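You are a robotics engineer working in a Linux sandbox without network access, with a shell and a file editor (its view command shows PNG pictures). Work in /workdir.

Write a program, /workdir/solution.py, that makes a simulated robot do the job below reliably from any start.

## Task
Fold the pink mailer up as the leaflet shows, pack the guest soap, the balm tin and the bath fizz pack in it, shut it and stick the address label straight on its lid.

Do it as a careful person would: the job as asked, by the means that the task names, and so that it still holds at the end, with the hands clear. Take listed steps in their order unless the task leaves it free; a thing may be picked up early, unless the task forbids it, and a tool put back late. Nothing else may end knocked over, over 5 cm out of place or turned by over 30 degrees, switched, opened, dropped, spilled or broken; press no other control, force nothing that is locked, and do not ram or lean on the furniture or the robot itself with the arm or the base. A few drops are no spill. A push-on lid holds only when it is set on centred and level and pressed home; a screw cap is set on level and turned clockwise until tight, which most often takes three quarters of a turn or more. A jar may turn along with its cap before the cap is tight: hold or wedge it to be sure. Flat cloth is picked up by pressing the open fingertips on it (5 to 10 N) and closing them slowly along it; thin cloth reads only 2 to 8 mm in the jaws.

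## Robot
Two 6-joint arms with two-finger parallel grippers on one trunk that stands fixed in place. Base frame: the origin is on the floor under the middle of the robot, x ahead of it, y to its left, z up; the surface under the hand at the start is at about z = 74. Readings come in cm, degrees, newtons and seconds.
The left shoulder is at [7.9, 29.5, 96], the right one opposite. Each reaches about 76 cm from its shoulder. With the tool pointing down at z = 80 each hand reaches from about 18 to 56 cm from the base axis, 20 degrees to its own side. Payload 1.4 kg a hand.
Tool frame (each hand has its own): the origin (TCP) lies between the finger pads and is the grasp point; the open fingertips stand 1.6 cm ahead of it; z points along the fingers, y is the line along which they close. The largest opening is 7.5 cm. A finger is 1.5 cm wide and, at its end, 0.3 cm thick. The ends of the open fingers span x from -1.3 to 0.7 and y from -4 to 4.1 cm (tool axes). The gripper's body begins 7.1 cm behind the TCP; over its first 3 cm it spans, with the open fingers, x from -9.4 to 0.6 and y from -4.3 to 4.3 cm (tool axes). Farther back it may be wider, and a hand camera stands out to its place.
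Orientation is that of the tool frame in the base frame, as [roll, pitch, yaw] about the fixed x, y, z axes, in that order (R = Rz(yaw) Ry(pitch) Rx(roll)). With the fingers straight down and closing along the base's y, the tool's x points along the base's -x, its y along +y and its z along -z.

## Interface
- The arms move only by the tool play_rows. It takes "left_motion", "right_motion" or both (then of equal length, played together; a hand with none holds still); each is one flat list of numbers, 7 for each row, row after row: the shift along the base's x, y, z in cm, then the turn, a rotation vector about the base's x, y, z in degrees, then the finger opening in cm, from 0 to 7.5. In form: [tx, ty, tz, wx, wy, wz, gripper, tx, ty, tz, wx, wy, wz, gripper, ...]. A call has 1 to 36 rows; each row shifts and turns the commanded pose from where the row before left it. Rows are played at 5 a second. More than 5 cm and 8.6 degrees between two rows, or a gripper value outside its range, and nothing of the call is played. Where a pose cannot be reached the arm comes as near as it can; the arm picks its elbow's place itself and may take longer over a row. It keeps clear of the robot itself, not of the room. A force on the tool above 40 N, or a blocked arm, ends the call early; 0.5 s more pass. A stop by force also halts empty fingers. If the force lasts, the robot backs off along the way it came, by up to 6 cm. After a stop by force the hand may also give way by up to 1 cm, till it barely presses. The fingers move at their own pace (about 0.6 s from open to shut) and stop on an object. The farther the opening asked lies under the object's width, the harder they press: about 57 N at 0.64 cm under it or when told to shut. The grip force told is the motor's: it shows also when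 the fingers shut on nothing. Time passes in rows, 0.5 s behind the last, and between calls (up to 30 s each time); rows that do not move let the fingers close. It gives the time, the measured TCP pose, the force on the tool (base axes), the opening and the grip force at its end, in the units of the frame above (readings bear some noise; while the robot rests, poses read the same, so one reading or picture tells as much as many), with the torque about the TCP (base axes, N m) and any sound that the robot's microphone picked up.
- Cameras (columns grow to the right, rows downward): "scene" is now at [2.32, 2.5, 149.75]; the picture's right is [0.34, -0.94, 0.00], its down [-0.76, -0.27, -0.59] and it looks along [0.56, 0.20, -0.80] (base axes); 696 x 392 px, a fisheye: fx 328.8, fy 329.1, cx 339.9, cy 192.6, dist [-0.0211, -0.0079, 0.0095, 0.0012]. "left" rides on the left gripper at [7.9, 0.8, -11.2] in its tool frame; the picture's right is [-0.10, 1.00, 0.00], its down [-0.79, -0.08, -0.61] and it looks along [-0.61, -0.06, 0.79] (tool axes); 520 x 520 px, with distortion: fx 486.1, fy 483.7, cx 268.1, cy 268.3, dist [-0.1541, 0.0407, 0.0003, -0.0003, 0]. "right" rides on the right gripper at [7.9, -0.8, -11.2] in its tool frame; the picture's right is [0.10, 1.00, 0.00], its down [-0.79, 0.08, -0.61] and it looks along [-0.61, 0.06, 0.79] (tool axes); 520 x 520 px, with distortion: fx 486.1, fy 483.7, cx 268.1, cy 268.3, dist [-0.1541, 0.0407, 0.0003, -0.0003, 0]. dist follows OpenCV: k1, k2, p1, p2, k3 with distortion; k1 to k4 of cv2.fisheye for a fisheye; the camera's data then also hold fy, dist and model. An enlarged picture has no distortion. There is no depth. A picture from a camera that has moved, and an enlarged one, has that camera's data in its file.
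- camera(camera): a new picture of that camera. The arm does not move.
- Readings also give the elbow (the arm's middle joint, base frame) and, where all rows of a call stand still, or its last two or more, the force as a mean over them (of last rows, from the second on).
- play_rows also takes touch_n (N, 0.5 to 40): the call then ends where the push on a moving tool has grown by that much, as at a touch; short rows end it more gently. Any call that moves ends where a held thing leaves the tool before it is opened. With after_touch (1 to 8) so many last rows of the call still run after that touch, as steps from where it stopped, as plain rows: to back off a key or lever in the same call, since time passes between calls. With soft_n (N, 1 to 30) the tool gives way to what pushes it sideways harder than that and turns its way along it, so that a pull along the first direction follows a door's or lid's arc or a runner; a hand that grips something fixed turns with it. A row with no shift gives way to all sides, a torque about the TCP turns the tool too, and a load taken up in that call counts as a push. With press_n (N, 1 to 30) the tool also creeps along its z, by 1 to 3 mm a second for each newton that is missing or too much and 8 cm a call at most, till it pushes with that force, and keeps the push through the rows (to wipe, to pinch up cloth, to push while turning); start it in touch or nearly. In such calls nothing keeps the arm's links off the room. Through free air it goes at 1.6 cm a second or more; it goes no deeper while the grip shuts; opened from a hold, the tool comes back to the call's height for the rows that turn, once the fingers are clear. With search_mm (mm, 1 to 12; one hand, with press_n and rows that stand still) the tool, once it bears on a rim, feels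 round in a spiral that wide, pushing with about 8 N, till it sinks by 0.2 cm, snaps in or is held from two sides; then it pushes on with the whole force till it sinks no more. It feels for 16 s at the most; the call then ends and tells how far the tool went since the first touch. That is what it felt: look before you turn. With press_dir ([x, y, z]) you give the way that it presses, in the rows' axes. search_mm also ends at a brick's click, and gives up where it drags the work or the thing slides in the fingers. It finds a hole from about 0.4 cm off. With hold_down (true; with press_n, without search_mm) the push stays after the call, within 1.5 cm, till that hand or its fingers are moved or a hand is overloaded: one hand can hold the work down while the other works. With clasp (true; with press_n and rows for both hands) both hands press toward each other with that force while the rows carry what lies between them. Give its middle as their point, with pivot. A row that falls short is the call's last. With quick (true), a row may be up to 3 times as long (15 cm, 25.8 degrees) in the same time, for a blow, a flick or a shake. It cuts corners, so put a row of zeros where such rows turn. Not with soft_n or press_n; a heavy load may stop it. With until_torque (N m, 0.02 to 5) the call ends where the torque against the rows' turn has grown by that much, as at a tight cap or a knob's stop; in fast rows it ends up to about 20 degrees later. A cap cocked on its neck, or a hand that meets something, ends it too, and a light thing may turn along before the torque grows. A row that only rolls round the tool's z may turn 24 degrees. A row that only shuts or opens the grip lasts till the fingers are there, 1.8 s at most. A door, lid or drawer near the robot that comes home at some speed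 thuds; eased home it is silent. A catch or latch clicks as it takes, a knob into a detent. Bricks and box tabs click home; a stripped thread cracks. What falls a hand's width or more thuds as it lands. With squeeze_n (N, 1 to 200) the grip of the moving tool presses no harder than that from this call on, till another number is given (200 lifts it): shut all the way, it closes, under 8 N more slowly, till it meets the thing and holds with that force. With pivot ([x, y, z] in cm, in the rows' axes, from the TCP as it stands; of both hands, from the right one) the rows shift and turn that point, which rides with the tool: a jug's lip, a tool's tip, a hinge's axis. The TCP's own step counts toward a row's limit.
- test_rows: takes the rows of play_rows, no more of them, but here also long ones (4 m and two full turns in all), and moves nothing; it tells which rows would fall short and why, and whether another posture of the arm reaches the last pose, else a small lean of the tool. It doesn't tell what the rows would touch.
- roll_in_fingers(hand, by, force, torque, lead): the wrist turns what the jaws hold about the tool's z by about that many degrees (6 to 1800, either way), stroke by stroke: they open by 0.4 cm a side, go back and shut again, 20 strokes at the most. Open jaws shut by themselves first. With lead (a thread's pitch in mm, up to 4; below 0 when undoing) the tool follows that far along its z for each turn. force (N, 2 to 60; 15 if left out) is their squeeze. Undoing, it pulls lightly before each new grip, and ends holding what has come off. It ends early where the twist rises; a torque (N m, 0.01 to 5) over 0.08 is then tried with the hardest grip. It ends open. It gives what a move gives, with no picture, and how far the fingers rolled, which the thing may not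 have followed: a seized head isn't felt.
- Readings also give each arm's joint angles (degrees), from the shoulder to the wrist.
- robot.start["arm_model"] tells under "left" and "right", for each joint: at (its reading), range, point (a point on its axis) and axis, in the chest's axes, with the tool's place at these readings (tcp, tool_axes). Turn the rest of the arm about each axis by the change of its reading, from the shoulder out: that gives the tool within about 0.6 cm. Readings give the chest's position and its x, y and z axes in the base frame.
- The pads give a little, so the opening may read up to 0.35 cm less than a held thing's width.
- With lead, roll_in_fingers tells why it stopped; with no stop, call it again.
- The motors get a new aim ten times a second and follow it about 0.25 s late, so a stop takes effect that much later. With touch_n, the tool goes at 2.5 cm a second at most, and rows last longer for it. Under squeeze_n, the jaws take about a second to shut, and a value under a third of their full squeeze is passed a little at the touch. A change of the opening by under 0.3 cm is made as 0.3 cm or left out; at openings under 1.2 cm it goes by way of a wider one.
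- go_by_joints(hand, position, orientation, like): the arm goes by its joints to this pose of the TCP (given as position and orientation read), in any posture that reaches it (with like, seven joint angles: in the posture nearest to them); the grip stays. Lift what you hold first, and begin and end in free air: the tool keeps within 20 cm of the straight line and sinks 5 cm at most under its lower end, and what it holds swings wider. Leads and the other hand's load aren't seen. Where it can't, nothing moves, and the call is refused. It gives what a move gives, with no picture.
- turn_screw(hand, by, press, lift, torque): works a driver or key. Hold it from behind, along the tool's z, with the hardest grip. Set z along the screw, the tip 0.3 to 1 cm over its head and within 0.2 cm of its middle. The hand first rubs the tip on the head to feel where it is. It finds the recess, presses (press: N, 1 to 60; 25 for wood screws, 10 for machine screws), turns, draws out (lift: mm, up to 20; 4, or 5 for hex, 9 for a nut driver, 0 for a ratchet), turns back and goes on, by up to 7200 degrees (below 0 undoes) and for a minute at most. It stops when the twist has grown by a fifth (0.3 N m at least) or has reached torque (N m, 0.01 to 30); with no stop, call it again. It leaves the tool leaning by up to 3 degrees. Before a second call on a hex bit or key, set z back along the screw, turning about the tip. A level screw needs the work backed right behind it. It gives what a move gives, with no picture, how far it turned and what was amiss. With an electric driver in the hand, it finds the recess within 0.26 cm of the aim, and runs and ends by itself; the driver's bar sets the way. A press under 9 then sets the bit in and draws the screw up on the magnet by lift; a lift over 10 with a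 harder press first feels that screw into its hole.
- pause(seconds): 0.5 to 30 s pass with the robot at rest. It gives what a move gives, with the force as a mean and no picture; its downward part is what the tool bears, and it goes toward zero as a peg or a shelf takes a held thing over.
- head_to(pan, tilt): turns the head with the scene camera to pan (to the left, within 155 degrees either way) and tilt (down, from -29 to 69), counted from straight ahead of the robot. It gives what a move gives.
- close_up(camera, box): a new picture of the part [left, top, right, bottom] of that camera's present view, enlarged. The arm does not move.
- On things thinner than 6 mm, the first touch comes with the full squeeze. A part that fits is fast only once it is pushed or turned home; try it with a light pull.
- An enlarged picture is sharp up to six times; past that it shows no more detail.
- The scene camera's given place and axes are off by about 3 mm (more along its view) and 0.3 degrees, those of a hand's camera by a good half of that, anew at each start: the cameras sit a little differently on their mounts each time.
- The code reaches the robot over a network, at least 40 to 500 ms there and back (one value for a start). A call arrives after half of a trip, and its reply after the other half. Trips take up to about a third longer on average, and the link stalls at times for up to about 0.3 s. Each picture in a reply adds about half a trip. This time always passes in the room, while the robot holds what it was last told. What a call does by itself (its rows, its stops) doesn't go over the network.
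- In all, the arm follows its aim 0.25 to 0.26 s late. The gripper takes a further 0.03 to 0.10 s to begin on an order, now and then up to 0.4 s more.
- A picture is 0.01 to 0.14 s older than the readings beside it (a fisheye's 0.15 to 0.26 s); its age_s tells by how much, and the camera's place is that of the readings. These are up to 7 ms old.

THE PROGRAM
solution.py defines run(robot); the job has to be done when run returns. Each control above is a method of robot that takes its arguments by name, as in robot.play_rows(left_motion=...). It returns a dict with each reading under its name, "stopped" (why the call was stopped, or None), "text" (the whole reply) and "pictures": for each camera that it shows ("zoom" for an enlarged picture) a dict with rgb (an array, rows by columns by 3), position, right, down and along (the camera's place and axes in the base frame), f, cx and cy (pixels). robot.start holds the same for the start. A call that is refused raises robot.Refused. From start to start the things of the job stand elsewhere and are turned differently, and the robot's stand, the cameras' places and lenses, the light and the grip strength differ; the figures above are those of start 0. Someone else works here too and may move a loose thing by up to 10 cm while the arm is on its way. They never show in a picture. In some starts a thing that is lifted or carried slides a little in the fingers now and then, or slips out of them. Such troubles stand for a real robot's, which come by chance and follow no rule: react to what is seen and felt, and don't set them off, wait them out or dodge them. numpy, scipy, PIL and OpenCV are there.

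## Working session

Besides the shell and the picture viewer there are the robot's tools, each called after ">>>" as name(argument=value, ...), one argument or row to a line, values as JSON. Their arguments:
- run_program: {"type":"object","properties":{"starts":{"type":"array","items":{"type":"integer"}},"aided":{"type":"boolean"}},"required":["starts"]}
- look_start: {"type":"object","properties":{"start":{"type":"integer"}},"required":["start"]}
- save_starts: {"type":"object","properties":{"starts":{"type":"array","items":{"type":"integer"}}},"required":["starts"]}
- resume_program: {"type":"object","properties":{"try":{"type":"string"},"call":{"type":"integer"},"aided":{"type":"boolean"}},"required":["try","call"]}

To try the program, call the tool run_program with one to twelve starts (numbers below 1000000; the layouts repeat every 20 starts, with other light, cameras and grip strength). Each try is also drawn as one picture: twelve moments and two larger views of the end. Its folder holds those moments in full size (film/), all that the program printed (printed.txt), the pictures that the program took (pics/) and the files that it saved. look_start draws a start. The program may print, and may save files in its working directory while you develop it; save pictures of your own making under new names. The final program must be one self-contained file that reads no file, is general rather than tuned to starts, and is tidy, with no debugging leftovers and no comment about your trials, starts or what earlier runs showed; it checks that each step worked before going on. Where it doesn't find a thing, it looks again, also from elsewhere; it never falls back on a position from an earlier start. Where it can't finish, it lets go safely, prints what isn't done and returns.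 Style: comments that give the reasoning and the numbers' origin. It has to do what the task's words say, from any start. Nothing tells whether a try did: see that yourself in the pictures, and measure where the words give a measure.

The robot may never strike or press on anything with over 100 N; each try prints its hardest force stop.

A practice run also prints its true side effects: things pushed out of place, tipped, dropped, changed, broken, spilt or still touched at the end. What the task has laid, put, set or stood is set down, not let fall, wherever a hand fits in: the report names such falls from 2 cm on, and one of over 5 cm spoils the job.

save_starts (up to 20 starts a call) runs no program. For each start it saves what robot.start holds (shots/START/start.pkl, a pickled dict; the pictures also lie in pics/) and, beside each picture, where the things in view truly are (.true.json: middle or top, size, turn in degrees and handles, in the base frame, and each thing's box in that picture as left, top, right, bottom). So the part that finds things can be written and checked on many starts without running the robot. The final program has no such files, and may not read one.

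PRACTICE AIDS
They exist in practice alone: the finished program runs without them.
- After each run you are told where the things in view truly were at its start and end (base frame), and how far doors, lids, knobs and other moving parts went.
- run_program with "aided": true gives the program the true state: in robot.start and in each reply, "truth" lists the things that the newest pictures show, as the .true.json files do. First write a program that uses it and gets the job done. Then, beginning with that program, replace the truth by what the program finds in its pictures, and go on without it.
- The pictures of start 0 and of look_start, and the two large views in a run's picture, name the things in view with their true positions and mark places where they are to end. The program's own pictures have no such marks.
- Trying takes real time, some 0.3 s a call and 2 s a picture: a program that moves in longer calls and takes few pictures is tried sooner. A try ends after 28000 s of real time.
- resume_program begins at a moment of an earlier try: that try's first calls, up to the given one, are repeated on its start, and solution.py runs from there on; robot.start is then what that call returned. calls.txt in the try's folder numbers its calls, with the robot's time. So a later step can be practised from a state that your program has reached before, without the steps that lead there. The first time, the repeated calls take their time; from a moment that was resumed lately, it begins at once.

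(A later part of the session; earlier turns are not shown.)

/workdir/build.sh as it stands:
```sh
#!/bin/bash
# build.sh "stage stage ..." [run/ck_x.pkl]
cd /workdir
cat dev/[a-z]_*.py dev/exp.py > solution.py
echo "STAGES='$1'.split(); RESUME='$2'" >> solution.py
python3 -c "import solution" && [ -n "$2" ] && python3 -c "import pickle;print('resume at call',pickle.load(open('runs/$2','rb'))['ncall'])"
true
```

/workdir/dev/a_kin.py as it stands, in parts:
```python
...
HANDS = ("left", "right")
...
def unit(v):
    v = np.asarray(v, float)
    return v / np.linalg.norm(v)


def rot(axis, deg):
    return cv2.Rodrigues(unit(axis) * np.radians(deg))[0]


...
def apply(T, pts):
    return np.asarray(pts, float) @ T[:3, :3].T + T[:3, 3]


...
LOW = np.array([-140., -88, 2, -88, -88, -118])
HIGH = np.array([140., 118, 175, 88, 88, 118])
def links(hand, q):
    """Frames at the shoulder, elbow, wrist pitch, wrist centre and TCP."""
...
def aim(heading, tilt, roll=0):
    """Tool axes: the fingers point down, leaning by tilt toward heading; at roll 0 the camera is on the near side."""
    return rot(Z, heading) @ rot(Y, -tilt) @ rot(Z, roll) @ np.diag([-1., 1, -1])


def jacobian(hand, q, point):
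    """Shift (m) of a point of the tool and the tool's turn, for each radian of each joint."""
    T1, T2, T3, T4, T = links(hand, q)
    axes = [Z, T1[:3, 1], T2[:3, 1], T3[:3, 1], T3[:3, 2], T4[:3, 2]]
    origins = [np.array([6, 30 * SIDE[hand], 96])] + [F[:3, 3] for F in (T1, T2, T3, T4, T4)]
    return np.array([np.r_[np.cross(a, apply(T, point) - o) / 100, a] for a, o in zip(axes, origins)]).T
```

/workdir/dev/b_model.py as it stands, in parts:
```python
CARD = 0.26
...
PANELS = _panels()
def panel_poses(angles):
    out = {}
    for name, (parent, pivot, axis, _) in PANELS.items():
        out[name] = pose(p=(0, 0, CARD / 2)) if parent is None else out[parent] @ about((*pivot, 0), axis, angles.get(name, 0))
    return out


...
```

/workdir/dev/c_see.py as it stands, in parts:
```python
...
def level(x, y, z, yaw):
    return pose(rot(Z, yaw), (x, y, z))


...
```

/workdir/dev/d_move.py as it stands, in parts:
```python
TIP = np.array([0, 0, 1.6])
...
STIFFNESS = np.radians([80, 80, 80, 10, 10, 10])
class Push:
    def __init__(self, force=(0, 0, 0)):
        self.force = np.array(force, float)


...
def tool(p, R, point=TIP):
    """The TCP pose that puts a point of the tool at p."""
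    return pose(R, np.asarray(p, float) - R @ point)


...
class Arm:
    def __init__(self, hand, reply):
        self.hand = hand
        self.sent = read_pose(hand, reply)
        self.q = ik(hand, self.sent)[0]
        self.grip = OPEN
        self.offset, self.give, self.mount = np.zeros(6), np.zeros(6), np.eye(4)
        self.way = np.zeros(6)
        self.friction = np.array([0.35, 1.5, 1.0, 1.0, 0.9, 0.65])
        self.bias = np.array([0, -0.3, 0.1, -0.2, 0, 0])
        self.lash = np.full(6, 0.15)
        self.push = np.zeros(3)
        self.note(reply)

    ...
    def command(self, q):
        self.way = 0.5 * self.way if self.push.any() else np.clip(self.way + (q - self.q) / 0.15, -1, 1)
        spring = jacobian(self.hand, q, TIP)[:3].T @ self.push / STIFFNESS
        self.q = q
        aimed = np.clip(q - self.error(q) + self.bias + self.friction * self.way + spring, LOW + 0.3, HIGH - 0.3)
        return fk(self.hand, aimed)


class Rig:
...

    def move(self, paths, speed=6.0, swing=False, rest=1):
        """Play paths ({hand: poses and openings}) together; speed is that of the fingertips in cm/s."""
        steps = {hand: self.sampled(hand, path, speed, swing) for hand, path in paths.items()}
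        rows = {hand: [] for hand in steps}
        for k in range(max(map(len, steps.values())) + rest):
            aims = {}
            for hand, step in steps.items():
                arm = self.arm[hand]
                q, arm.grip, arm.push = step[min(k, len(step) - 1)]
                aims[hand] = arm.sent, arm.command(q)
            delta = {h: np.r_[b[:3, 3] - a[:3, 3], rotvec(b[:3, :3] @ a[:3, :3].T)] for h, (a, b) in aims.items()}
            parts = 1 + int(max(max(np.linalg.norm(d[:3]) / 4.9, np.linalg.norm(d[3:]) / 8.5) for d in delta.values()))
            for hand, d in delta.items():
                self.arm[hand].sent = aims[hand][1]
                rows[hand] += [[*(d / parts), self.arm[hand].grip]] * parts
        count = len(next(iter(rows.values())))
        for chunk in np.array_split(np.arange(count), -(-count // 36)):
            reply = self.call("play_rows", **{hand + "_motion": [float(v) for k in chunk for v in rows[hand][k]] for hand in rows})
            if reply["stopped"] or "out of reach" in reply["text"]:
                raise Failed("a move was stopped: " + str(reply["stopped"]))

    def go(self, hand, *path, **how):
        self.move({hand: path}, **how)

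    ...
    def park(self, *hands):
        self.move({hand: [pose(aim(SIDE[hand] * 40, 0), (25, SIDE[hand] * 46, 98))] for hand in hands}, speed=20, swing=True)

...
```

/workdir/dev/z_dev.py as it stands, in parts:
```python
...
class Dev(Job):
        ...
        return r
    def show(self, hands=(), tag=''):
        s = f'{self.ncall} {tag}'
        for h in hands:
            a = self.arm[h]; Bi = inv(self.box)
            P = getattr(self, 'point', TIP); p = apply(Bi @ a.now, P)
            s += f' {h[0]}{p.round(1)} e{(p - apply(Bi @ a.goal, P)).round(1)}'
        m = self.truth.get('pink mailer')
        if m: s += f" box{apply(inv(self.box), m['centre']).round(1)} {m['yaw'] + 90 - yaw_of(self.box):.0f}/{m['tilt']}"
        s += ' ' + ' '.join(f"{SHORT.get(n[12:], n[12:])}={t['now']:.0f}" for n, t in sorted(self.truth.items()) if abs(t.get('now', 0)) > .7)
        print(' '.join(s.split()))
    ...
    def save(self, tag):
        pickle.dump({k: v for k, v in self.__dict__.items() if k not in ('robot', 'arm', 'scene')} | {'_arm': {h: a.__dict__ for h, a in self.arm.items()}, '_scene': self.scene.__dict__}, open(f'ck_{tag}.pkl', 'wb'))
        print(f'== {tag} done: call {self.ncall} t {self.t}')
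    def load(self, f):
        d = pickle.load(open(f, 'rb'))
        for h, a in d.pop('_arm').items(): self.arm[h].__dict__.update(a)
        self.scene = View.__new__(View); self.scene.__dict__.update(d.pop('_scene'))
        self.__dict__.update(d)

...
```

```bash
cd /workdir && cat > dev/b_shape.py <<'EOF'


def block(xs, ys, zs):
    return np.array([(x, y, z) for x in xs for y in ys for z in zs], float)


def drum(a, b, radius):
    axis = unit(np.subtract(b, a))
    spoke = radius * unit(np.cross(axis, (0.1, 0.2, 0.3)))
    return np.array([end + rot(axis, deg) @ spoke for end in np.array([a, b]) for deg in range(0, 360, 45)])


FINGER = [np.r_[block((-0.6, 0.6), (0, 0.3), [1.6]), block((-2.9, 0.6), (0, 0.7), [-0.9])],
          np.r_[block((-2.9, 0.6), (0, 0.7), [-0.9]), block((-6.3, 0.6), (0, 2.3), [-4.5])],
          np.r_[block((-6.3, 0.6), (0, 2.3), [-4.5]), block((-10.3, 0.6), (0, 2.3), (-5.8, -8.2))]]
PALM = [block((-10.2, 0.6), (-4.4, 4.4), (-7.1, -9.3)), block((-10, -7), (-1.5, 1.5), (-9, -12)), drum((-4.4, 0, -9.3), (-4.4, 0, -19), 3.2),
        block((7.3, 10.2), (-2, 2), (-10.6, -13.8)), drum((8.5, 0, -13), (-1.5, 0, -12), 0.8)]
WRIST_PARTS = [block((4.4, 10.4), (-3, 3), (3, 9.0)), drum((0, -3.6, 0), (0, 3.6, 0), 3.6), block((0, 7.4), (-2.5, 2.5), (0, 6))]
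FOREARM = [drum((4, 0, 6), (24.5, 0, 6), 3.2), block((-4, 8), (-4, 4), (-4, 9))]


def arm_parts(hand, q, width):
    """The arm as convex bodies (their corners in the base frame): the two fingertips first."""
    _, elbow, pitch, _, tcp = links(hand, q)
    fingers = [(part + (0, width / 2, 0)) * (1, s, 1) for part in FINGER for s in (1, -1)]
    return [apply(T, part) for T, parts in ((tcp, fingers + PALM), (pitch, WRIST_PARTS), (elbow, FOREARM)) for part in parts]


def _directions(n=700):
    z, turn = np.linspace(-1, 1, n), np.arange(n) * np.pi * (3 - np.sqrt(5))
    return np.r_[np.c_[np.sqrt(1 - z * z) * np.cos(turn), np.sqrt(1 - z * z) * np.sin(turn), z], np.eye(3), -np.eye(3)].T


DIRECTIONS = _directions()


def gaps(these, those):
    """The least gap between each pair of convex bodies: the widest slab that fits between them."""
    high = np.array([(body @ DIRECTIONS).max(0) for body in these], np.float32)
    low = np.array([(body @ DIRECTIONS).min(0) for body in those], np.float32)
    return (low - high[:, None]).max(-1)


def panel_bodies(box, angles):
    return {name: apply(box @ T, [(u, v, z) for u, v in PANELS[name][3] for z in (-CARD / 2, CARD / 2)]) for name, T in panel_poses(angles).items()}


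TRUNK = block((-10, 15.5), (-36, 36), (60, 85))
EOF
python3 - <<'EOF'
s=open('/workdir/dev/d_move.py').read()
s=s.replace("""        self.way = 0.5 * self.way if self.push.any() else np.clip(self.way + (q - self.q) / 0.15, -1, 1)
""","""        self.way = 0.5 * self.way if self.push[2] < -5 and (q == self.q).all() else np.clip(self.way + (q - self.q) / 0.15, -1, 1)
""")
s=s.replace("""                aims[hand] = arm.sent, arm.command(q)
""","""                aims[hand] = arm.sent, arm.command(q)
            self.dev_check(steps)  #dev
""")
open('/workdir/dev/d_move.py','w').write(s)
s=open('/workdir/dev/z_dev.py').read()
s=s.replace("""    def show(self""","""    worst = {}
    def dev_check(self, hands):
        P = {h: arm_parts(h, a.q, a.grip) for h, a in self.arm.items()}
        def note(k, g):
            if g.min() < self.worst.get(k, (99,))[0]: self.worst[k] = (round(float(g.min()), 1), [int(i) for i in np.unravel_index(g.argmin(), g.shape)], self.ncall + 1)
        note('hands', gaps(P['left'], P['right']))
        for h in hands:
            q = self.arm[h].q
            note('trunk', gaps(P[h], [TRUNK])[:, 0]); note('table', np.array([p[:, 2].min() - 74 + 9 * (k < 4) for k, p in enumerate(P[h])]))
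            note('joint', np.minimum(q - LOW, HIGH - q))
    def show(self""")
s=s.replace("""print(f'== {tag} done: call {self.ncall} t {self.t}')""","""print(f'== {tag} done: call {self.ncall} t {self.t}', self.worst); self.worst.clear()""")
open('/workdir/dev/z_dev.py','w').write(s)
EOF
cat > dry.py <<'EOF'
"""dry.py "stages" [x y yaw ...] : reach and clearances without the simulator"""
import sys,glob
src=''.join(open(f).read() for f in sorted(glob.glob('/workdir/dev/[a-z]_*.py'))+['/workdir/dev/exp.py'])
exec(src)
print=_print
class R0: start=pickle.load(open('/workdir/shots/5/start.pkl','rb'))
class Dry(Dev):
    dry=True
    def call(self,name,**kw):
        self.ncall+=1
        if name=='play_rows': self.t+=.7+len(kw.get('left_motion',kw.get('right_motion')))/35
        for a in self.arm.values(): a.q_read=a.q; a.width=a.grip
        return {'stopped':None,'text':''}
    def snap(self,*a,**k): pass
    def show(self,*a,**k): pass
def dry(stages,x,y,yaw,quiet=False):
    j=Dry(R0); j.park(*HANDS); j.box=level(x,y,74,yaw); j.angles={}; j.worst.clear(); out=[]
    for st in stages.split():
        name,*args=st.split(':')
        try: globals()[name](j,*args) if name.startswith('x_') else getattr(j,name)(*args)
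        except Failed as e: out.append(f'{st} FAILED {e}'); break
        out.append(f'{st} t={j.t:.0f} '+' '.join(f'{k}={v[0]}{v[1]}@{v[2]}' for k,v in j.worst.items() if v[0]<{'joint':12}.get(k,4))); j.worst.clear()
    print((x,y,yaw),'\n   '.join(out))
if __name__=='__main__':
    a=[float(v) for v in sys.argv[2:]] or [40.2,-1,3]
    for k in range(0,len(a),3): dry(sys.argv[1],*a[k:k+3])
EOF
cat > dev/exp.py <<'EOF'
def hold(j,hand,u,v,R,f=12):
    B=j.box; j.verbose=False
    j.go(hand,0,B@tool((u,v,8),R),speed=20,swing=True)
    j.go(hand,B@tool((u,v,1.2),R),speed=8)
    j.go(hand,B@tool((u,v,.1),R),Push(-f*Z),speed=3)
def arc(j,hand,hinge,out,length,roll,w=7.5,tilt=7,over=1.3,top=60,force=0,follow=0):
    B=j.box; hinge=np.array(hinge,float); out=np.array(out,float)
    head=np.degrees(np.arctan2(-out[1],-out[0]))
    R=aim(head,tilt,roll); sy=np.sign(R[:,1]@out); P=np.array([0,sy*(w/2),1.6])
    j.point=P
    T=lambda d,z,a=0:B@tool(hinge+d*out+z*Z,aim(head,tilt-follow*a,roll),P)
    A=lambda a,r:T(r*np.cos(np.radians(a)),r*np.sin(np.radians(a)),a)
    F=lambda a:Push(-force*B[:3,:3]@(np.cos(np.radians(a))*out+np.sin(np.radians(a))*Z))
    j.verbose=False
    j.go(hand,w,T(length+.8,7),speed=20,swing=True)
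    j.go(hand,T(length+.8,1))
    j.verbose=True
    j.go(hand,T(length+.8,-.3),speed=3)
    j.go(hand,T(length-over,-.1),F(0),speed=3)
    for a in range(12,top+1,12):
        j.go(hand,A(a,length-over),F(a*.5),speed=2)
    j.snap()
    j.go(hand,Push(),A(a,length+2),speed=5)
    j.go(hand,T(length,12),speed=10)
    j.snap()
def x_hold(j): hold(j,'left',3,6,aim(-90,35,90))
def x_front(j): arc(j,'right',(-5.65,-6,0),-X,5.4,90,force=3,top=48)
def x_side(j): arc(j,'right',(0,-12,0),-Y,8,-90,top=60,force=1,follow=.25)
def x_back(j): arc(j,'right',(5.65,-10.8,0),X,5.05,-90,top=48,force=2)
EOF
python3 dry.py "x_hold x_front x_side x_back" 40.2 -1 3 34 0 0 30 0 0
```

```text
(40.2, -1.0, 3.0) x_hold t=11 table=3.8[4]@4
   x_front t=37 
   x_side t=64 
   x_back FAILED the right hand cannot reach [ 47.9 -11.4  88. ] [ 28.  62.  34.  90.   3. -65.]
(34.0, 0.0, 0.0) x_hold t=11 table=3.8[4]@4
   x_front t=38 trunk=3.2[4]@7
   x_side t=64 
   x_back t=87 
(30.0, 0.0, 0.0) x_hold t=11 table=3.8[4]@4
   x_front t=37 trunk=-0.8[4]@7
   x_side t=64 trunk=2.8[0]@15
   x_back t=86 
```

```bash
cd /workdir && sed -i 's/j.go(hand,T(length,12),speed=10)/j.go(hand,T(length,8),speed=10)/' dev/exp.py && cat >> dev/exp.py <<'EOF'
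def x_hold0(j): hold(j,'left',0,5,aim(-90,35,0))
def x_front0(j): arc(j,'right',(-5.65,-4,0),-X,5.4,90,force=3,top=48)
EOF
python3 dry.py "x_hold0 x_front0"; python3 dry.py "x_hold x_front x_side x_back"; ./build.sh "x_hold x_front x_side x_back" 009_start5/ck_calibrate.pkl
```

```text
(40.2, -1, 3) x_hold0 t=14 
   x_front0 t=39 hands=-4.0[6, 5]@13
(40.2, -1, 3) x_hold t=11 table=3.8[4]@4
   x_front t=37 
   x_side t=64 
   x_back t=86 joint=6.7[3]@26
resume at call 31
```

>>> resume_program(
  try="009_start5",
  call=31,
  aided=true,
)

```text
start 5: the program ran to its end; ended at 176 s after 40 calls; force stops 0; side effects: gift box is still touched; picture: runs/017_start5/film.png
truly, at the start (base frame, cm): pink mailer middle [40.2, -1.0, 74.1], turned -87.0 degrees; guest soap middle [48.1, 23.7, 75.9], turned -64.0 degrees; pink mailer inside top [40.6, -1.0, 74.3], turned -87.0 degrees; balm tin middle [55.1, 27.2, 75.8], turned -64.0 degrees; bath fizz pack middle [62.1, 30.6, 76.0], turned -64.0 degrees; pink mailer right front ear middle [32.6, -12.3, 74.1], turned to -0.0 degrees (shut 90.0, open 0.0); pink mailer front wall middle [32.0, -1.4, 74.1], turned to 0.0 degrees (shut 90.0, open 0.0); pink mailer right outer wall middle [40.7, -12.5, 74.1], turned to -0.0 degrees (shut 90.0, open 0.0); pink mailer right wall top middle [40.9, -15.5, 74.1], turned to 0.0 degrees (shut 90.0, open 0.0); pink mailer right inner wall middle [41.0, -18.4, 74.1], turned to 0.0 degrees (shut 90.0, open 0.0); pink mailer left front ear middle [31.6, 9.6, 74.1], turned to -0.0 degrees (shut 90.0, open 0.0); pink mailer right back ear middle [48.9, -11.6, 74.1], turned to 0.0 degrees (shut 90.0, open 0.0); pink mailer left outer wall middle [39.7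, 10.5, 74.1], turned to -0.0 degrees (shut 90.0, open 0.0); pink mailer back wall middle [48.5, -0.7, 74.1], turned to -0.0 degrees (shut 90.0, open 0.0); pink mailer left wall top middle [39.6, 13.5, 74.1], turned to 0.0 degrees (shut 90.0, open 0.0); pink mailer left inner wall middle [39.5, 16.4, 74.1], turned to 0.0 degrees (shut 90.0, open 0.0)
truly, at the end (base frame, cm): pink mailer middle [39.6, -0.7, 74.1], turned -92.0 degrees; guest soap middle [48.1, 23.7, 75.9], turned -64.0 degrees; pink mailer inside top [40.0, -0.7, 74.3], turned -92.0 degrees; balm tin middle [55.1, 27.2, 75.8], turned -64.0 degrees; address label middle [48.3, -43.4, 81.5], turned -80.0 degrees; pink mailer left outer wall middle [40.0, 10.8, 74.2], turned to 0.0 degrees (shut 90.0, open 0.0); pink mailer left back ear middle [48.2, 10.0, 74.2], turned to 0.0 degrees (shut 90.0, open 0.0); pink mailer left wall top middle [40.1, 13.8, 74.2], turned to -0.0 degrees (shut 90.0, open 0.0); pink mailer back wall middle [48.0, -1.0, 74.1], turned to 0.0 degrees (shut 90.0, open 0.0); pink mailer right back ear middle [47.5, -11.9, 74.2], turned to 0.9 degrees (shut 90.0, open 0.0); pink mailer left inner wall middle [40.2, 16.7, 74.2], turned to -0.0 degrees (shut 90.0, open 0.0); pink mailer left front ear middle [31.8, 10.5, 74.2], turned to 0.0 degrees (shut 90.0, open 0.0); pink mailer right lid wing middle [55.9, -10.8, 74.2], turned to 0.0 degrees (shut 90.0, open 0.0); pink mailer front wall middle [31.4, -0.4, 74.2], turned to 1.1 degrees (shut 90.0, open 0.0); pink mailer right outer wall middle [39.3, -12.2, 74.2], turned to 0.0 degrees (shut 90.0, open 0.0); pink mailer right wall top middle [39.2, -15.2, 74.2], turned to 3.3 degrees (shut 90.0, open 0.0)
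truly, parts that move: pink mailer right front ear turns from 90 (shut) to 0 (open) degrees: -0 at the start, -0 to -0 on the way, -0 at the end; pink mailer front wall turns from 90 (shut) to 0 (open) degrees: 0 at the start, 0 to 1.2 on the way, 1.1 at the end; pink mailer right outer wall turns from 90 (shut) to 0 (open) degrees: -0 at the start, -0 to 14.7 on the way, 0 at the end; pink mailer right wall top turns from 90 (shut) to 0 (open) degrees: 0 at the start, 0 to 16.7 on the way, 3.3 at the end; pink mailer right inner wall turns from 90 (shut) to 0 (open) degrees: 0 at the start, -1.6 to 14.1 on the way, -1.5 at the end; pink mailer left front ear turns from 90 (shut) to 0 (open) degrees: -0 at the start, -0 to -0 on the way, 0 at the end; pink mailer right back ear turns from 90 (shut) to 0 (open) degrees: 0 at the start, 0 to 0.9 on the way, 0.9 at the end; pink mailer left outer wall turns from 90 (shut) to 0 (open) degrees: -0 at the start, -0 to -0 on the way, 0 at the end
```

```bash
cd /workdir && ./L 6 3 400
```

```text
runs/017_start5
== x_hold done: call 34 t 91.5 {'hands': (48.2, [15, 15], 32), 'trunk': (14.8, [9], 32), 'table': (3.8, [4], 34), 'joint': (12.4, [3], 32)}
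37 r[-12. -6.2 0.2] e[-0.1 -0.2 0.5] box[-0.4 0.1 0.1] 0/0
38 r[-10.8 -6.5 0.1] e[-1. -0.5 0.2] box[-0.3 0.1 0.1] 0/0
39 r[-8.4 -5.6 1.5] e[1.3 0.4 0.7] box[0. 0.1 0.1] 2/0 F=1
40 r[-7.9 -5.3 1.9] e[1.5 0.7 0.3] box[0. 0.1 0.1] 2/0 F=1
41 r[-7.2 -5.1 2.5] e[1.7 0.9 0.1] box[0. 0.1 0.1] 2/0 F=1
42 r[-6.7 -5.1 3.1] e[1.7 0.9 0.1] box[0. 0.1 0.1] 2/0 F=1
43 snap 060 box[0. 0.1 0.1] 2/0 F=1
44 r[-10.5 -6.1 5.6] e[ 0.1 -0.1 0.1] box[0. 0.1 0.1] 2/0 F=1
45 r[-10.7 -5.8 8.3] e[0.4 0.2 0.3] box[0. 0.1 0.1] 2/0 F=1
46 snap 064 box[0. 0.1 0.1] 2/0 F=1
== x_front done: call 46 t 119.5 {'hands': (4.1, [6, 5], 44), 'trunk': (9.6, [4], 37), 'table': (5.5, [4], 37), 'joint': (12.4, [3], 35)}
49 r[ -0.1 -20.8 0.1] e[-0.1 0. 0.4] box[0. 0.1 0.1] 2/0
50 r[ 0. -20. 0.] e[ 0. -1.3 0.1] box[0. 0.1 0.1] 2/0
51 r[ -0. -19.9 1.5] e[-0. -1.3 0.1] box[0. 0.1 0.1] 2/0 Ri=3 Ro=5 Rt=3
52 r[ -0. -19.6 2.8] e[-0. -1.4 0.1] box[0. 0.1 0.1] 2/0 Ri=6 Ro=9 Rt=7
53 r[ -0. -18.9 4.5] e[-0. -1.4 0.5] box[0. 0.1 0.1] 2/0 Ri=11 Ro=13 Rt=12
54 r[ -0. -18.2 5.4] e[-0. -1.7 0.4] box[0. 0.1 0.1] 2/0 Ri=14 Ro=15 Rt=17
55 r[ 0.4 -15.3 5.8] e[ 0.4 0.1 -0. ] box[0. 0.1 0.1] 2/0 Ri=-2 Rt=3
56 snap 077 box[0. 0.1 0.1] 2/0 Ri=-2 Rt=3
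57 r[ 0. -16.8 8.4] e[ 0. 0.2 -0.2] box[0. 0.1 0.1] 2/0 Ri=-2 Rt=3
58 r[ -0.1 -19.9 7.7] e[-0.1 0.1 -0.3] box[0. 0.1 0.1] 2/0 F=1 Ri=-2 Rt=3
59 snap 081 box[0. 0.1 0.1] 2/0 F=1 Ri=-2 Rt=3
== x_side done: call 59 t 150.0 {'hands': (8.1, [6, 5], 47), 'trunk': (11.0, [4], 47), 'table': (5.5, [5], 49), 'joint': (26.7, [3], 57)}
62 r[ 11.7 -10.8 0.2] e[0.2 0. 0.5] box[0. 0.1 0.1] 2/0 Ri=-2 Rt=3
63 r[ 10.7 -10.9 0. ] e[ 1.3 -0.1 0.1] box[-0.1 0.1 0.1] 1/0 Ri=-2 Rt=3
64 r[ 9. -11.4 0.2] e[-0.3 -0.6 -0.6] box[-0.9 0.5 0.1] -4/0 Ri=-2 Rt=3
65 r[ 7.4 -11.5 0.7] e[-1.7 -0.7 -0.8] box[-1. 0.5 0.1] -5/0 RBe=1 Ri=-2 Rt=3
66 r[ 6.9 -11.5 1.5] e[-1.8 -0.7 -0.7] box[-1. 0.5 0.1] -5/0 RBe=1 Ri=-2 Rt=3
67 r[ 6.7 -11.3 1.9] e[-1.4 -0.5 -0.9] box[-1. 0.5 0.1] -5/0 RBe=1 Ri=-2 Rt=3
68 snap 092 box[-1. 0.5 0.1] -5/0 RBe=1 Ri=-2 Rt=3
69 r[ 10.5 -10.6 5.5] e[0.1 0.2 0.2] box[-1. 0.5 0.1] -5/0 RBe=1 Rt=3
70 r[ 10.8 -10.5 8.1] e[0.1 0.3 0.1] box[-1. 0.5 0.1] -5/0 F=1 RBe=1
71 snap 095 box[-1. 0.5 0.1] -5/0 F=1 RBe=1
== x_back done: call 71 t 175.3 {'hands': (7.7, [6, 5], 69), 'trunk': (18.1, [9], 60), 'table': (5.5, [5], 62), 'joint': (5.8, [3], 60)}
```

View /workdir/pics/m.png

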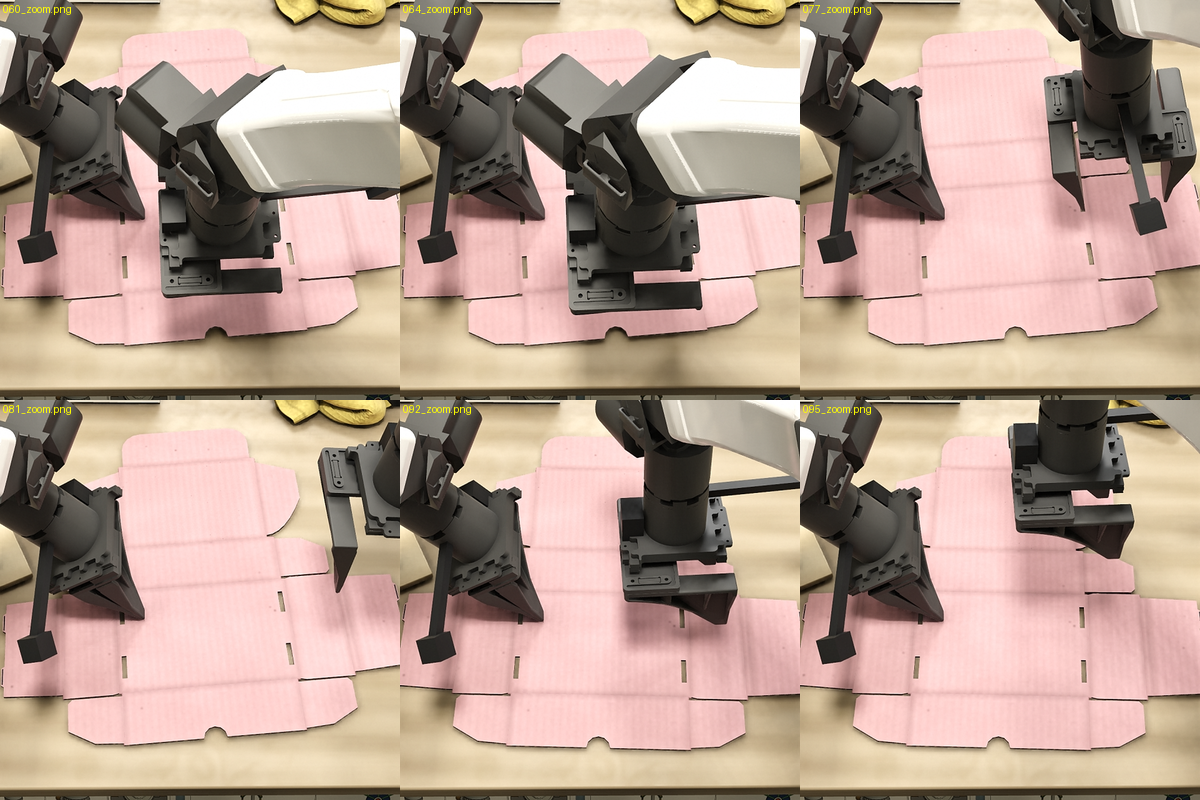

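```bash
cd /workdir && python3 - <<'EOF'
s=open('/workdir/dev/d_move.py').read()
s=s.replace("""    def __init__(self, force=(0, 0, 0)):
        self.force = np.array(force, float)
""","""    def __init__(self, force=(0, 0, 0), point=TIP):
        self.force = np.r_[force, np.subtract(point, TIP)]
""")
s=s.replace("self.push = np.zeros(3)","self.push = Push().force")
s=s.replace("spring = jacobian(self.hand, q, TIP)[:3].T @ self.push / STIFFNESS","spring = jacobian(self.hand, q, TIP + self.push[3:])[:3].T @ self.push[:3] / STIFFNESS")
s=s.replace("def move(self, paths, speed=6.0, swing=False, rest=1):","def move(self, paths, speed=6.0, swing=False, rest=1, **options):")
s=s.replace("for hand in rows})\n","for hand in rows}, **options)\n")
open('/workdir/dev/d_move.py','w').write(s)
s=open('/workdir/dev/z_dev.py').read()
s=s.replace("self.arm[h].__dict__.update(a)","self.arm[h].__dict__.update(a); self.arm[h].push = np.r_[a['push'], 0, 0, 0][:6]")
s=s.replace("e{(p - apply(Bi @ a.goal, P)).round(1)}'","e{(p - apply(Bi @ a.goal, P)).round(1)} w{a.width:.1f}'")
open('/workdir/dev/z_dev.py','w').write(s)
EOF
cat >> dev/exp.py <<'EOF'
def pinch_up(j,hand,hinge,out,length,roll,top=40,S=8,N=15):
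    B=j.box; hinge=np.array(hinge,float); out=np.array(out,float)
    head=np.degrees(np.arctan2(-out[1],-out[0]))
    sy=np.sign(aim(head,0,roll)[:,1]@out); P=lambda w:np.array([0,-sy*w/2,1.6])
    T=lambda d,z,t,w:B@tool(hinge+d*out+z*Z,aim(head,t,roll),P(w))
    d=length+.8-7.5; j.point=P(-6.7)
    j.verbose=False
    j.go(hand,7.5,T(d,7,2,7.5),speed=20,swing=True,squeeze_n=200)
    j.go(hand,T(d,1.3,2,7.5))
    j.verbose=True
    j.go(hand,T(d,.1,2,7.5),Push(-N*Z,P(5)),speed=3)
    j.go(hand,0,rest=3,squeeze_n=S)
    for a in range(10,top+1,10):
        c=length*np.cos(np.radians(a))-d,length*np.sin(np.radians(a))-.26
        w=np.hypot(*c); t=-np.degrees(np.arctan2(c[1],c[0]))
        j.go(hand,Push(-N*Z,P(w)),T(d,.1,t,w),speed=2)
    j.snap()
    j.go(hand,7.5,Push(),T(d,5,t,w),speed=5,squeeze_n=200)
    j.go(hand,T(d,8,2,w),speed=10)
    j.snap()
def x_front(j): pinch_up(j,'right',(-5.65,-6,0),-X,5.4,90,top=30)
def x_side(j): pinch_up(j,'right',(0,-14.5,0),-Y,5.5,-90,top=50)
def x_back(j): pinch_up(j,'right',(5.65,-10.8,0),X,5.05,-90)
EOF
python3 dry.py "x_side x_back x_front" 40.2 -1 3 35 0 0 30 0 0;  ./build.sh "x_side x_back x_front" 009_start5/ck_calibrate.pkl
```

```text
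(40.2, -1.0, 3.0) x_side t=31 table=2.9[4]@11 joint=5.7[3]@11
   x_back t=58 
   x_front t=80 
(35.0, 0.0, 0.0) x_side t=31 table=2.9[4]@11 joint=9.6[3]@11
   x_back t=57 
   x_front t=78 
(30.0, 0.0, 0.0) x_side t=31 table=2.9[4]@11
   x_back t=56 
   x_front t=77 trunk=0.0[4]@24
resume at call 31
```

>>> resume_program(
  try="009_start5",
  call=31,
  aided=true,
)

```text
start 5: the program crashed; ended at 83 s after 0 calls; force stops 0; side effects: none; picture: runs/018_start5/film.png
truly, at the start (base frame, cm): pink mailer middle [40.2, -1.0, 74.1], turned -87.0 degrees; guest soap middle [48.1, 23.7, 75.9], turned -64.0 degrees; pink mailer inside top [40.6, -1.0, 74.3], turned -87.0 degrees; balm tin middle [55.1, 27.2, 75.8], turned -64.0 degrees; bath fizz pack middle [62.1, 30.6, 76.0], turned -64.0 degrees; pink mailer right front ear middle [32.6, -12.3, 74.1], turned to -0.0 degrees (shut 90.0, open 0.0); pink mailer front wall middle [32.0, -1.4, 74.1], turned to 0.0 degrees (shut 90.0, open 0.0); pink mailer right outer wall middle [40.7, -12.5, 74.1], turned to -0.0 degrees (shut 90.0, open 0.0); pink mailer right wall top middle [40.9, -15.5, 74.1], turned to 0.0 degrees (shut 90.0, open 0.0); pink mailer right inner wall middle [41.0, -18.4, 74.1], turned to 0.0 degrees (shut 90.0, open 0.0); pink mailer left front ear middle [31.6, 9.6, 74.1], turned to -0.0 degrees (shut 90.0, open 0.0); pink mailer right back ear middle [48.9, -11.6, 74.1], turned to 0.0 degrees (shut 90.0, open 0.0); pink mailer left outer wall middle [39.7, 10.5, 74.1], turned to -0.0 degrees (shut 90.0, open 0.0); pink mailer back wall middle [48.5, -0.7, 74.1], turned to -0.0 degrees (shut 90.0, open 0.0); pink mailer left wall top middle [39.6, 13.5, 74.1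], turned to 0.0 degrees (shut 90.0, open 0.0); pink mailer left inner wall middle [39.5, 16.4, 74.1], turned to 0.0 degrees (shut 90.0, open 0.0)
truly, at the end (base frame, cm): pink mailer middle [40.2, -1.0, 74.1], turned -87.0 degrees; guest soap middle [48.1, 23.7, 75.9], turned -64.0 degrees; pink mailer inside top [40.6, -1.0, 74.3], turned -87.0 degrees; balm tin middle [55.1, 27.2, 75.8], turned -64.0 degrees; bath fizz pack middle [62.1, 30.6, 76.0], turned -64.0 degrees; address label middle [48.3, -43.4, 81.5], turned -80.0 degrees; label feeder middle [52.1, -42.7, 77.7], turned -80.0 degrees; pink mailer right inner wall middle [41.0, -18.4, 74.1], turned to 0.0 degrees (shut 90.0, open 0.0); pink mailer left inner wall middle [39.5, 16.4, 74.1], turned to 0.0 degrees (shut 90.0, open 0.0); pink mailer right wall top middle [40.9, -15.5, 74.1], turned to 0.0 degrees (shut 90.0, open 0.0); pink mailer right front ear middle [32.6, -12.3, 74.1], turned to -0.0 degrees (shut 90.0, open 0.0); gift board middle [55.1, 27.2, 74.4], turned -64.0 degrees; pink mailer left wall top middle [39.6, 13.5, 74.1], turned to 0.0 degrees (shut 90.0, open 0.0); pink mailer right outer wall middle [40.7, -12.5, 74.1], turned to -0.0 degrees (shut 90.0, open 0.0); pink mailer left front ear middle [31.6, 9.6, 74.1], turned to -0.0 degrees (shut 90.0, open 0.0)
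truly, parts that move: pink mailer right front ear turns from 90 (shut) to 0 (open) degrees: -0 at the start, -0 to -0 on the way, -0 at the end; pink mailer front wall turns from 90 (shut) to 0 (open) degrees: 0 at the start, 0 to 0 on the way, 0 at the end; pink mailer right outer wall turns from 90 (shut) to 0 (open) degrees: -0 at the start, -0 to -0 on the way, -0 at the end; pink mailer right wall top turns from 90 (shut) to 0 (open) degrees: 0 at the start, 0 to 0 on the way, 0 at the end; pink mailer right inner wall turns from 90 (shut) to 0 (open) degrees: 0 at the start, 0 to 0 on the way, 0 at the end; pink mailer left front ear turns from 90 (shut) to 0 (open) degrees: -0 at the start, -0 to -0 on the way, -0 at the end; pink mailer right back ear turns from 90 (shut) to 0 (open) degrees: 0 at the start, 0 to 0 on the way, 0 at the end; pink mailer left outer wall turns from 90 (shut) to 0 (open) degrees: -0 at the start, -0 to -0 on the way, -0 at the end
Traceback (most recent call last):
  File "solution.py", line 622, in run
    if RESUME: j.load('/workdir/runs/' + RESUME)
               ~~~~~~^^^^^^^^^^^^^^^^^^^^^^^^^^^
  File "solution.py", line 616, in load
    for h, a in d.pop('_arm').items(): self.arm[h].__dict__.update(a); self.arm[h].push = np.r_[a['push'], 0, 0, 0][:6]
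                                                                                                ~^^^^^^^^
KeyError: 'push'
```

```bash
cd /workdir && ./L 6 3 400
```

```text
runs/018_start5cut: runs/018_start5/log.txt: No such file or directory
ls: cannot access 'runs/018_start5/pics/*.png': No such file or directory
Traceback (most recent call last):
  File "/workdir/mont.py", line 14, in <module>
    mont(sys.argv[4:],sys.argv[1],int(sys.argv[2]),int(sys.argv[3]) or None)
    ~~~~^^^^^^^^^^^^^^^^^^^^^^^^^^^^^^^^^^^^^^^^^^^^^^^^^^^^^^^^^^^^^^^^^^^^
  File "/workdir/mont.py", line 6, in mont
    W=max(i.width for i in ims);H=max(i.height for i in ims)
ValueError: max() iterable argument is empty
```

View /workdir/pics/m.png

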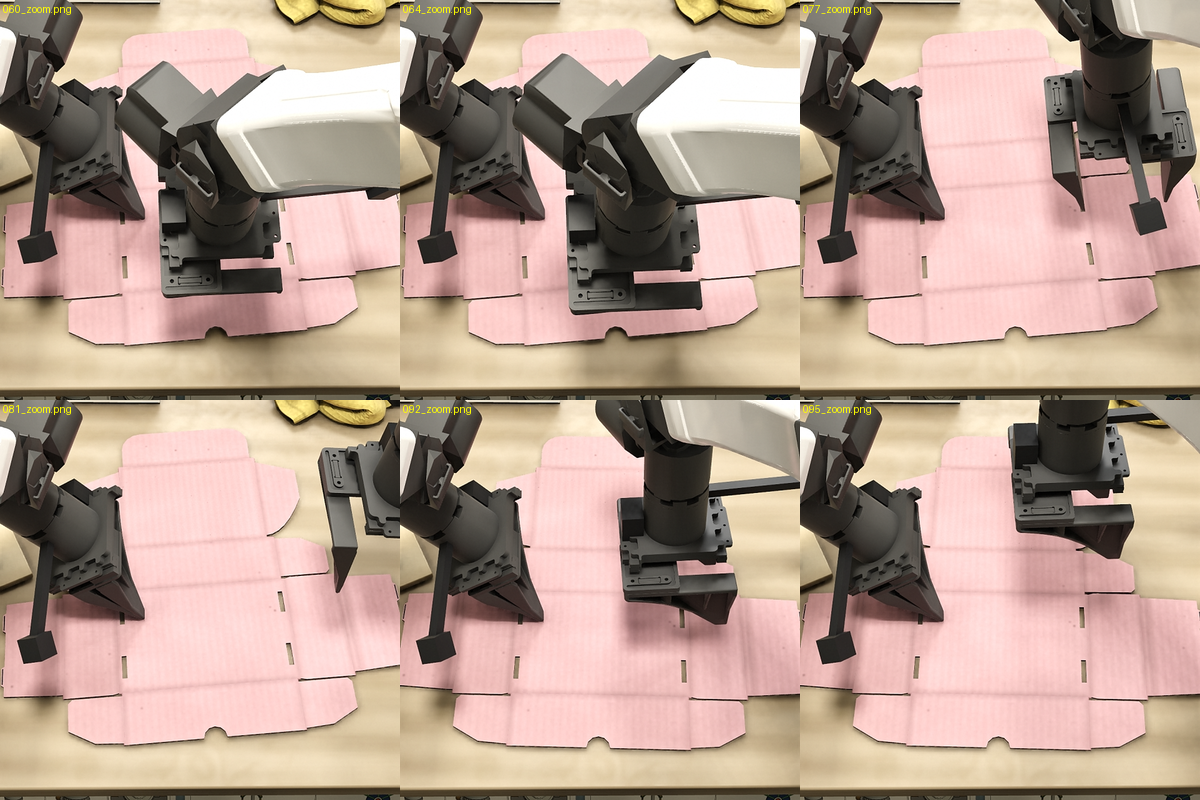

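```bash
cd /workdir && sed -i "s/np.r_\[a\['push'\], 0, 0, 0\]\[:6\]/np.r_[self.arm[h].push, 0, 0, 0][:6]/" dev/z_dev.py && ./build.sh "x_side x_back x_front" 009_start5/ck_calibrate.pkl
```

```text
resume at call 31
```

>>> resume_program(
  try="009_start5",
  call=31,
  aided=true,
)

```text
start 5: the program ran to its end; ended at 170 s after 36 calls; force stops 0; side effects: none; picture: runs/019_start5/film.png
truly, at the start (base frame, cm): pink mailer middle [40.2, -1.0, 74.1], turned -87.0 degrees; guest soap middle [48.1, 23.7, 75.9], turned -64.0 degrees; pink mailer inside top [40.6, -1.0, 74.3], turned -87.0 degrees; balm tin middle [55.1, 27.2, 75.8], turned -64.0 degrees; bath fizz pack middle [62.1, 30.6, 76.0], turned -64.0 degrees; pink mailer right front ear middle [32.6, -12.3, 74.1], turned to -0.0 degrees (shut 90.0, open 0.0); pink mailer front wall middle [32.0, -1.4, 74.1], turned to 0.0 degrees (shut 90.0, open 0.0); pink mailer right outer wall middle [40.7, -12.5, 74.1], turned to -0.0 degrees (shut 90.0, open 0.0); pink mailer right wall top middle [40.9, -15.5, 74.1], turned to 0.0 degrees (shut 90.0, open 0.0); pink mailer right inner wall middle [41.0, -18.4, 74.1], turned to 0.0 degrees (shut 90.0, open 0.0); pink mailer left front ear middle [31.6, 9.6, 74.1], turned to -0.0 degrees (shut 90.0, open 0.0); pink mailer right back ear middle [48.9, -11.6, 74.1], turned to 0.0 degrees (shut 90.0, open 0.0); pink mailer left outer wall middle [39.7, 10.5, 74.1], turned to -0.0 degrees (shut 90.0, open 0.0); pink mailer back wall middle [48.5, -0.7, 74.1], turned to -0.0 degrees (shut 90.0, open 0.0); pink mailer left wall top middle [39.6, 13.5, 74.1], turned to 0.0 degrees (shut 90.0, open 0.0); pink mailer left inner wall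 middle [39.5, 16.4, 74.1], turned to 0.0 degrees (shut 90.0, open 0.0)
truly, at the end (base frame, cm): pink mailer middle [40.7, -2.1, 74.2], turned -86.0 degrees; guest soap middle [48.1, 23.7, 75.9], turned -64.0 degrees; pink mailer inside top [41.1, -2.1, 74.3], turned -86.0 degrees; balm tin middle [55.1, 27.2, 75.8], turned -64.0 degrees; bath fizz pack middle [62.1, 30.6, 76.0], turned -64.0 degrees; pink mailer front wall middle [32.5, -2.7, 74.5], turned to 7.6 degrees (shut 90.0, open 0.0); pink mailer right front ear middle [33.3, -13.6, 74.5], turned to 0.0 degrees (shut 90.0, open 0.0); pink mailer right outer wall middle [41.5, -13.6, 74.2], turned to 0.0 degrees (shut 90.0, open 0.0); pink mailer right wall top middle [41.7, -16.6, 74.2], turned to 0.5 degrees (shut 90.0, open 0.0); pink mailer right inner wall middle [41.8, -19.5, 74.2], turned to -0.4 degrees (shut 90.0, open 0.0); pink mailer left front ear middle [31.8, 8.3, 74.5], turned to 0.0 degrees (shut 90.0, open 0.0); pink mailer back wall middle [49.0, -1.6, 74.2], turned to 0.0 degrees (shut 90.0, open 0.0); pink mailer left outer wall middle [39.9, 9.4, 74.2], turned to 0.1 degrees (shut 90.0, open 0.0); pink mailer left wall top middle [39.7, 12.4, 74.2], turned to 0.0 degrees (shut 90.0, open 0.0); pink mailer left back ear middle [48.1, 9.4, 74.2], turned to 0.0 degrees (shut 90.0, open 0.0); pink mailer left inner wall middle [39.5, 15.3, 74.2], turned to 0.0 degrees (shut 90.0, open 0.0)
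truly, parts that move: pink mailer right front ear turns from 90 (shut) to 0 (open) degrees: -0 at the start, -0 to -0 on the way, 0 at the end; pink mailer front wall turns from 90 (shut) to 0 (open) degrees: 0 at the start, 0 to 26 on the way, 7.6 at the end; pink mailer right outer wall turns from 90 (shut) to 0 (open) degrees: -0 at the start, -0.1 to -0 on the way, 0 at the end; pink mailer right wall top turns from 90 (shut) to 0 (open) degrees: 0 at the start, 0 to 9.4 on the way, 0.5 at the end; pink mailer right inner wall turns from 90 (shut) to 0 (open) degrees: 0 at the start, -0.4 to 9.4 on the way, -0.4 at the end; pink mailer left front ear turns from 90 (shut) to 0 (open) degrees: -0 at the start, -0 to -0 on the way, 0 at the end; pink mailer right back ear turns from 90 (shut) to 0 (open) degrees: 0 at the start, 0 to 8.3 on the way, 0 at the end; pink mailer left outer wall turns from 90 (shut) to 0 (open) degrees: -0 at the start, -0 to 0.1 on the way, 0.1 at the end
```

```bash
cd /workdir && ./L 6 3 400
```

```text
runs/019_start5
34 r[ -0.3 -20.3 -0.2] e[-0.3 0.1 -0. ] w7.5 box[-0.4 0.2 0.1] 0/0
35 r[ -0.3 -20.3 -0.2] e[-0.3 0.1 -0. ] w6.9 box[-0.4 -0. 0.2] 0/0
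36 r[ -0.4 -20.1 0.7] e[-0.4 -0.2 -0.1] w6.9 box[-0.4 -0. 0.2] 0/0 Ri=5 Rt=5
37 r[ -0.3 -19.9 1.7] e[-0.3 -0.2 -0. ] w6.5 box[-0.3 0.1 0.2] 0/0 Ri=9 Rt=9
38 r[ -0.3 -19. 2.3] e[-0.3 0.4 -0.3] w4.6 box[-0.3 -0.1 0.2] 0/0
39 r[ -0. -17.8 1.9] e[-0. 1. -1.6] w0.0 box[-0.3 -1.1 0.2] 1/0
40 r[ -0.1 -17.4 2.3] e[-0.1 0.8 -1.9] w0.0 box[-0.3 -1.1 0.2] 1/0
41 snap 058 box[-0.3 -1.1 0.2] 1/0
42 r[ 0.2 -18.7 9.1] e[ 0.2 -0.4 0. ] w7.5 box[-0.3 -0.9 0.2] 0/0
43 r[ -0. -19.8 7.8] e[-0. -0.1 0. ] w7.5 box[-0.3 -0.9 0.2] 0/0
44 snap 062 box[-0.3 -0.9 0.2] 0/0
== x_side done: call 44 t 113.5 {'hands': (42.4, [15, 15], 42), 'trunk': (14.7, [1], 32), 'table': (2.9, [4], 42), 'joint': (5.2, [3], 42)}
47 r[ 11. -10.8 -0.1] e[-0.1 -0. 0. ] w7.5 box[-0.3 -0.9 0.2] 0/0
48 r[ 10.8 -10.9 -0.2] e[-0.3 -0.1 -0. ] w6.6 box[-0.1 -0.9 0.2] 0/0
49 r[ 10.7 -10.8 0.8] e[ 0.1 -0. 0.1] w6.6 box[-0.1 -0.9 0.2] 0/0 B=9 RBe=8
50 r[ 9.9 -10.9 1.4] e[-0.6 -0.1 -0.2] w4.8 box[-0. -0.9 0.2] 1/0
51 r[ 8.2 -11.1 1.1] e[-1.9 -0.3 -1.3] w0.0 box[ 0.6 -1. 0.2] 2/0
52 r[ 8. -11. 1.6] e[-1.7 -0.2 -1.6] w0.0 box[ 0.6 -1. 0.2] 2/0
53 snap 074 box[ 0.6 -1. 0.2] 2/0
54 r[ 10. -11.4 8.3] e[ 0.3 -0.6 0.3] w7.5 box[ 0.5 -0.9 0.2] 1/0
55 r[ 10.5 -10.8 8.1] e[0.1 0. 0.3] w7.5 box[ 0.5 -0.9 0.2] 1/0
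56 snap 078 box[ 0.5 -0.9 0.2] 1/0
== x_back done: call 56 t 144.7 {'hands': (41.6, [15, 15], 52), 'trunk': (17.7, [9], 45), 'table': (4.1, [4], 54), 'joint': (18.3, [3], 55)}
59 r[-11.9 -6.2 -0. ] e[-0.4 -0.2 0.1] w7.5 box[ 0.5 -0.9 0.2] 1/0
60 r[-11.4 -6.2 -0. ] e[ 0. -0.2 0.1] w5.4 box[ 0.1 -0.9 0.2] 1/0
61 r[-11.4 -6.2 0.8] e[-0.4 -0.2 0.1] w5.2 box[ 0.1 -0.9 0.1] 1/0 F=9
62 r[-11.2 -6.1 1.7] e[-0.4 -0.1 0. ] w5.2 box[ 0.1 -0.9 0.1] 1/0 F=17
63 r[-10.8 -6.2 2.5] e[-0.4 -0.2 -0.1] w5.2 box[ 0.1 -0.9 0.1] 1/0 F=26
64 snap 088 box[ 0.1 -0.9 0.1] 1/0 F=26
65 r[-10.7 -5.6 7.4] e[-0.3 0.4 -0.1] w7.5 box[ 0.1 -0.9 0.2] 1/0 F=8
66 r[-11.2 -6.2 7.8] e[-0.3 -0.2 0.1] w7.5 box[ 0.1 -0.9 0.2] 1/0 F=8
67 snap 091 box[ 0.1 -0.9 0.2] 1/0 F=8
== x_front done: call 67 t 169.6 {'hands': (35.3, [15, 12], 57), 'trunk': (10.4, [4], 58), 'table': (4.7, [5], 65), 'joint': (13.6, [3], 65)}
```

```bash
cd /workdir && cat >> dev/exp.py <<'EOF'
def x_front(j): pinch_up(j,'right',(-5.65,-6,0),-X,5.4,90,top=40,S=6,N=22)
def x_side(j): pinch_up(j,'right',(0,-14.5,0),-Y,5.5,-90,top=50,S=5,N=22)
def x_back(j): pinch_up(j,'right',(5.65,-10.8,0),X,5.05,-90,S=6,N=22)
EOF
./build.sh "x_side x_back x_front" 009_start5/ck_calibrate.pkl
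```

```text
resume at call 31
```

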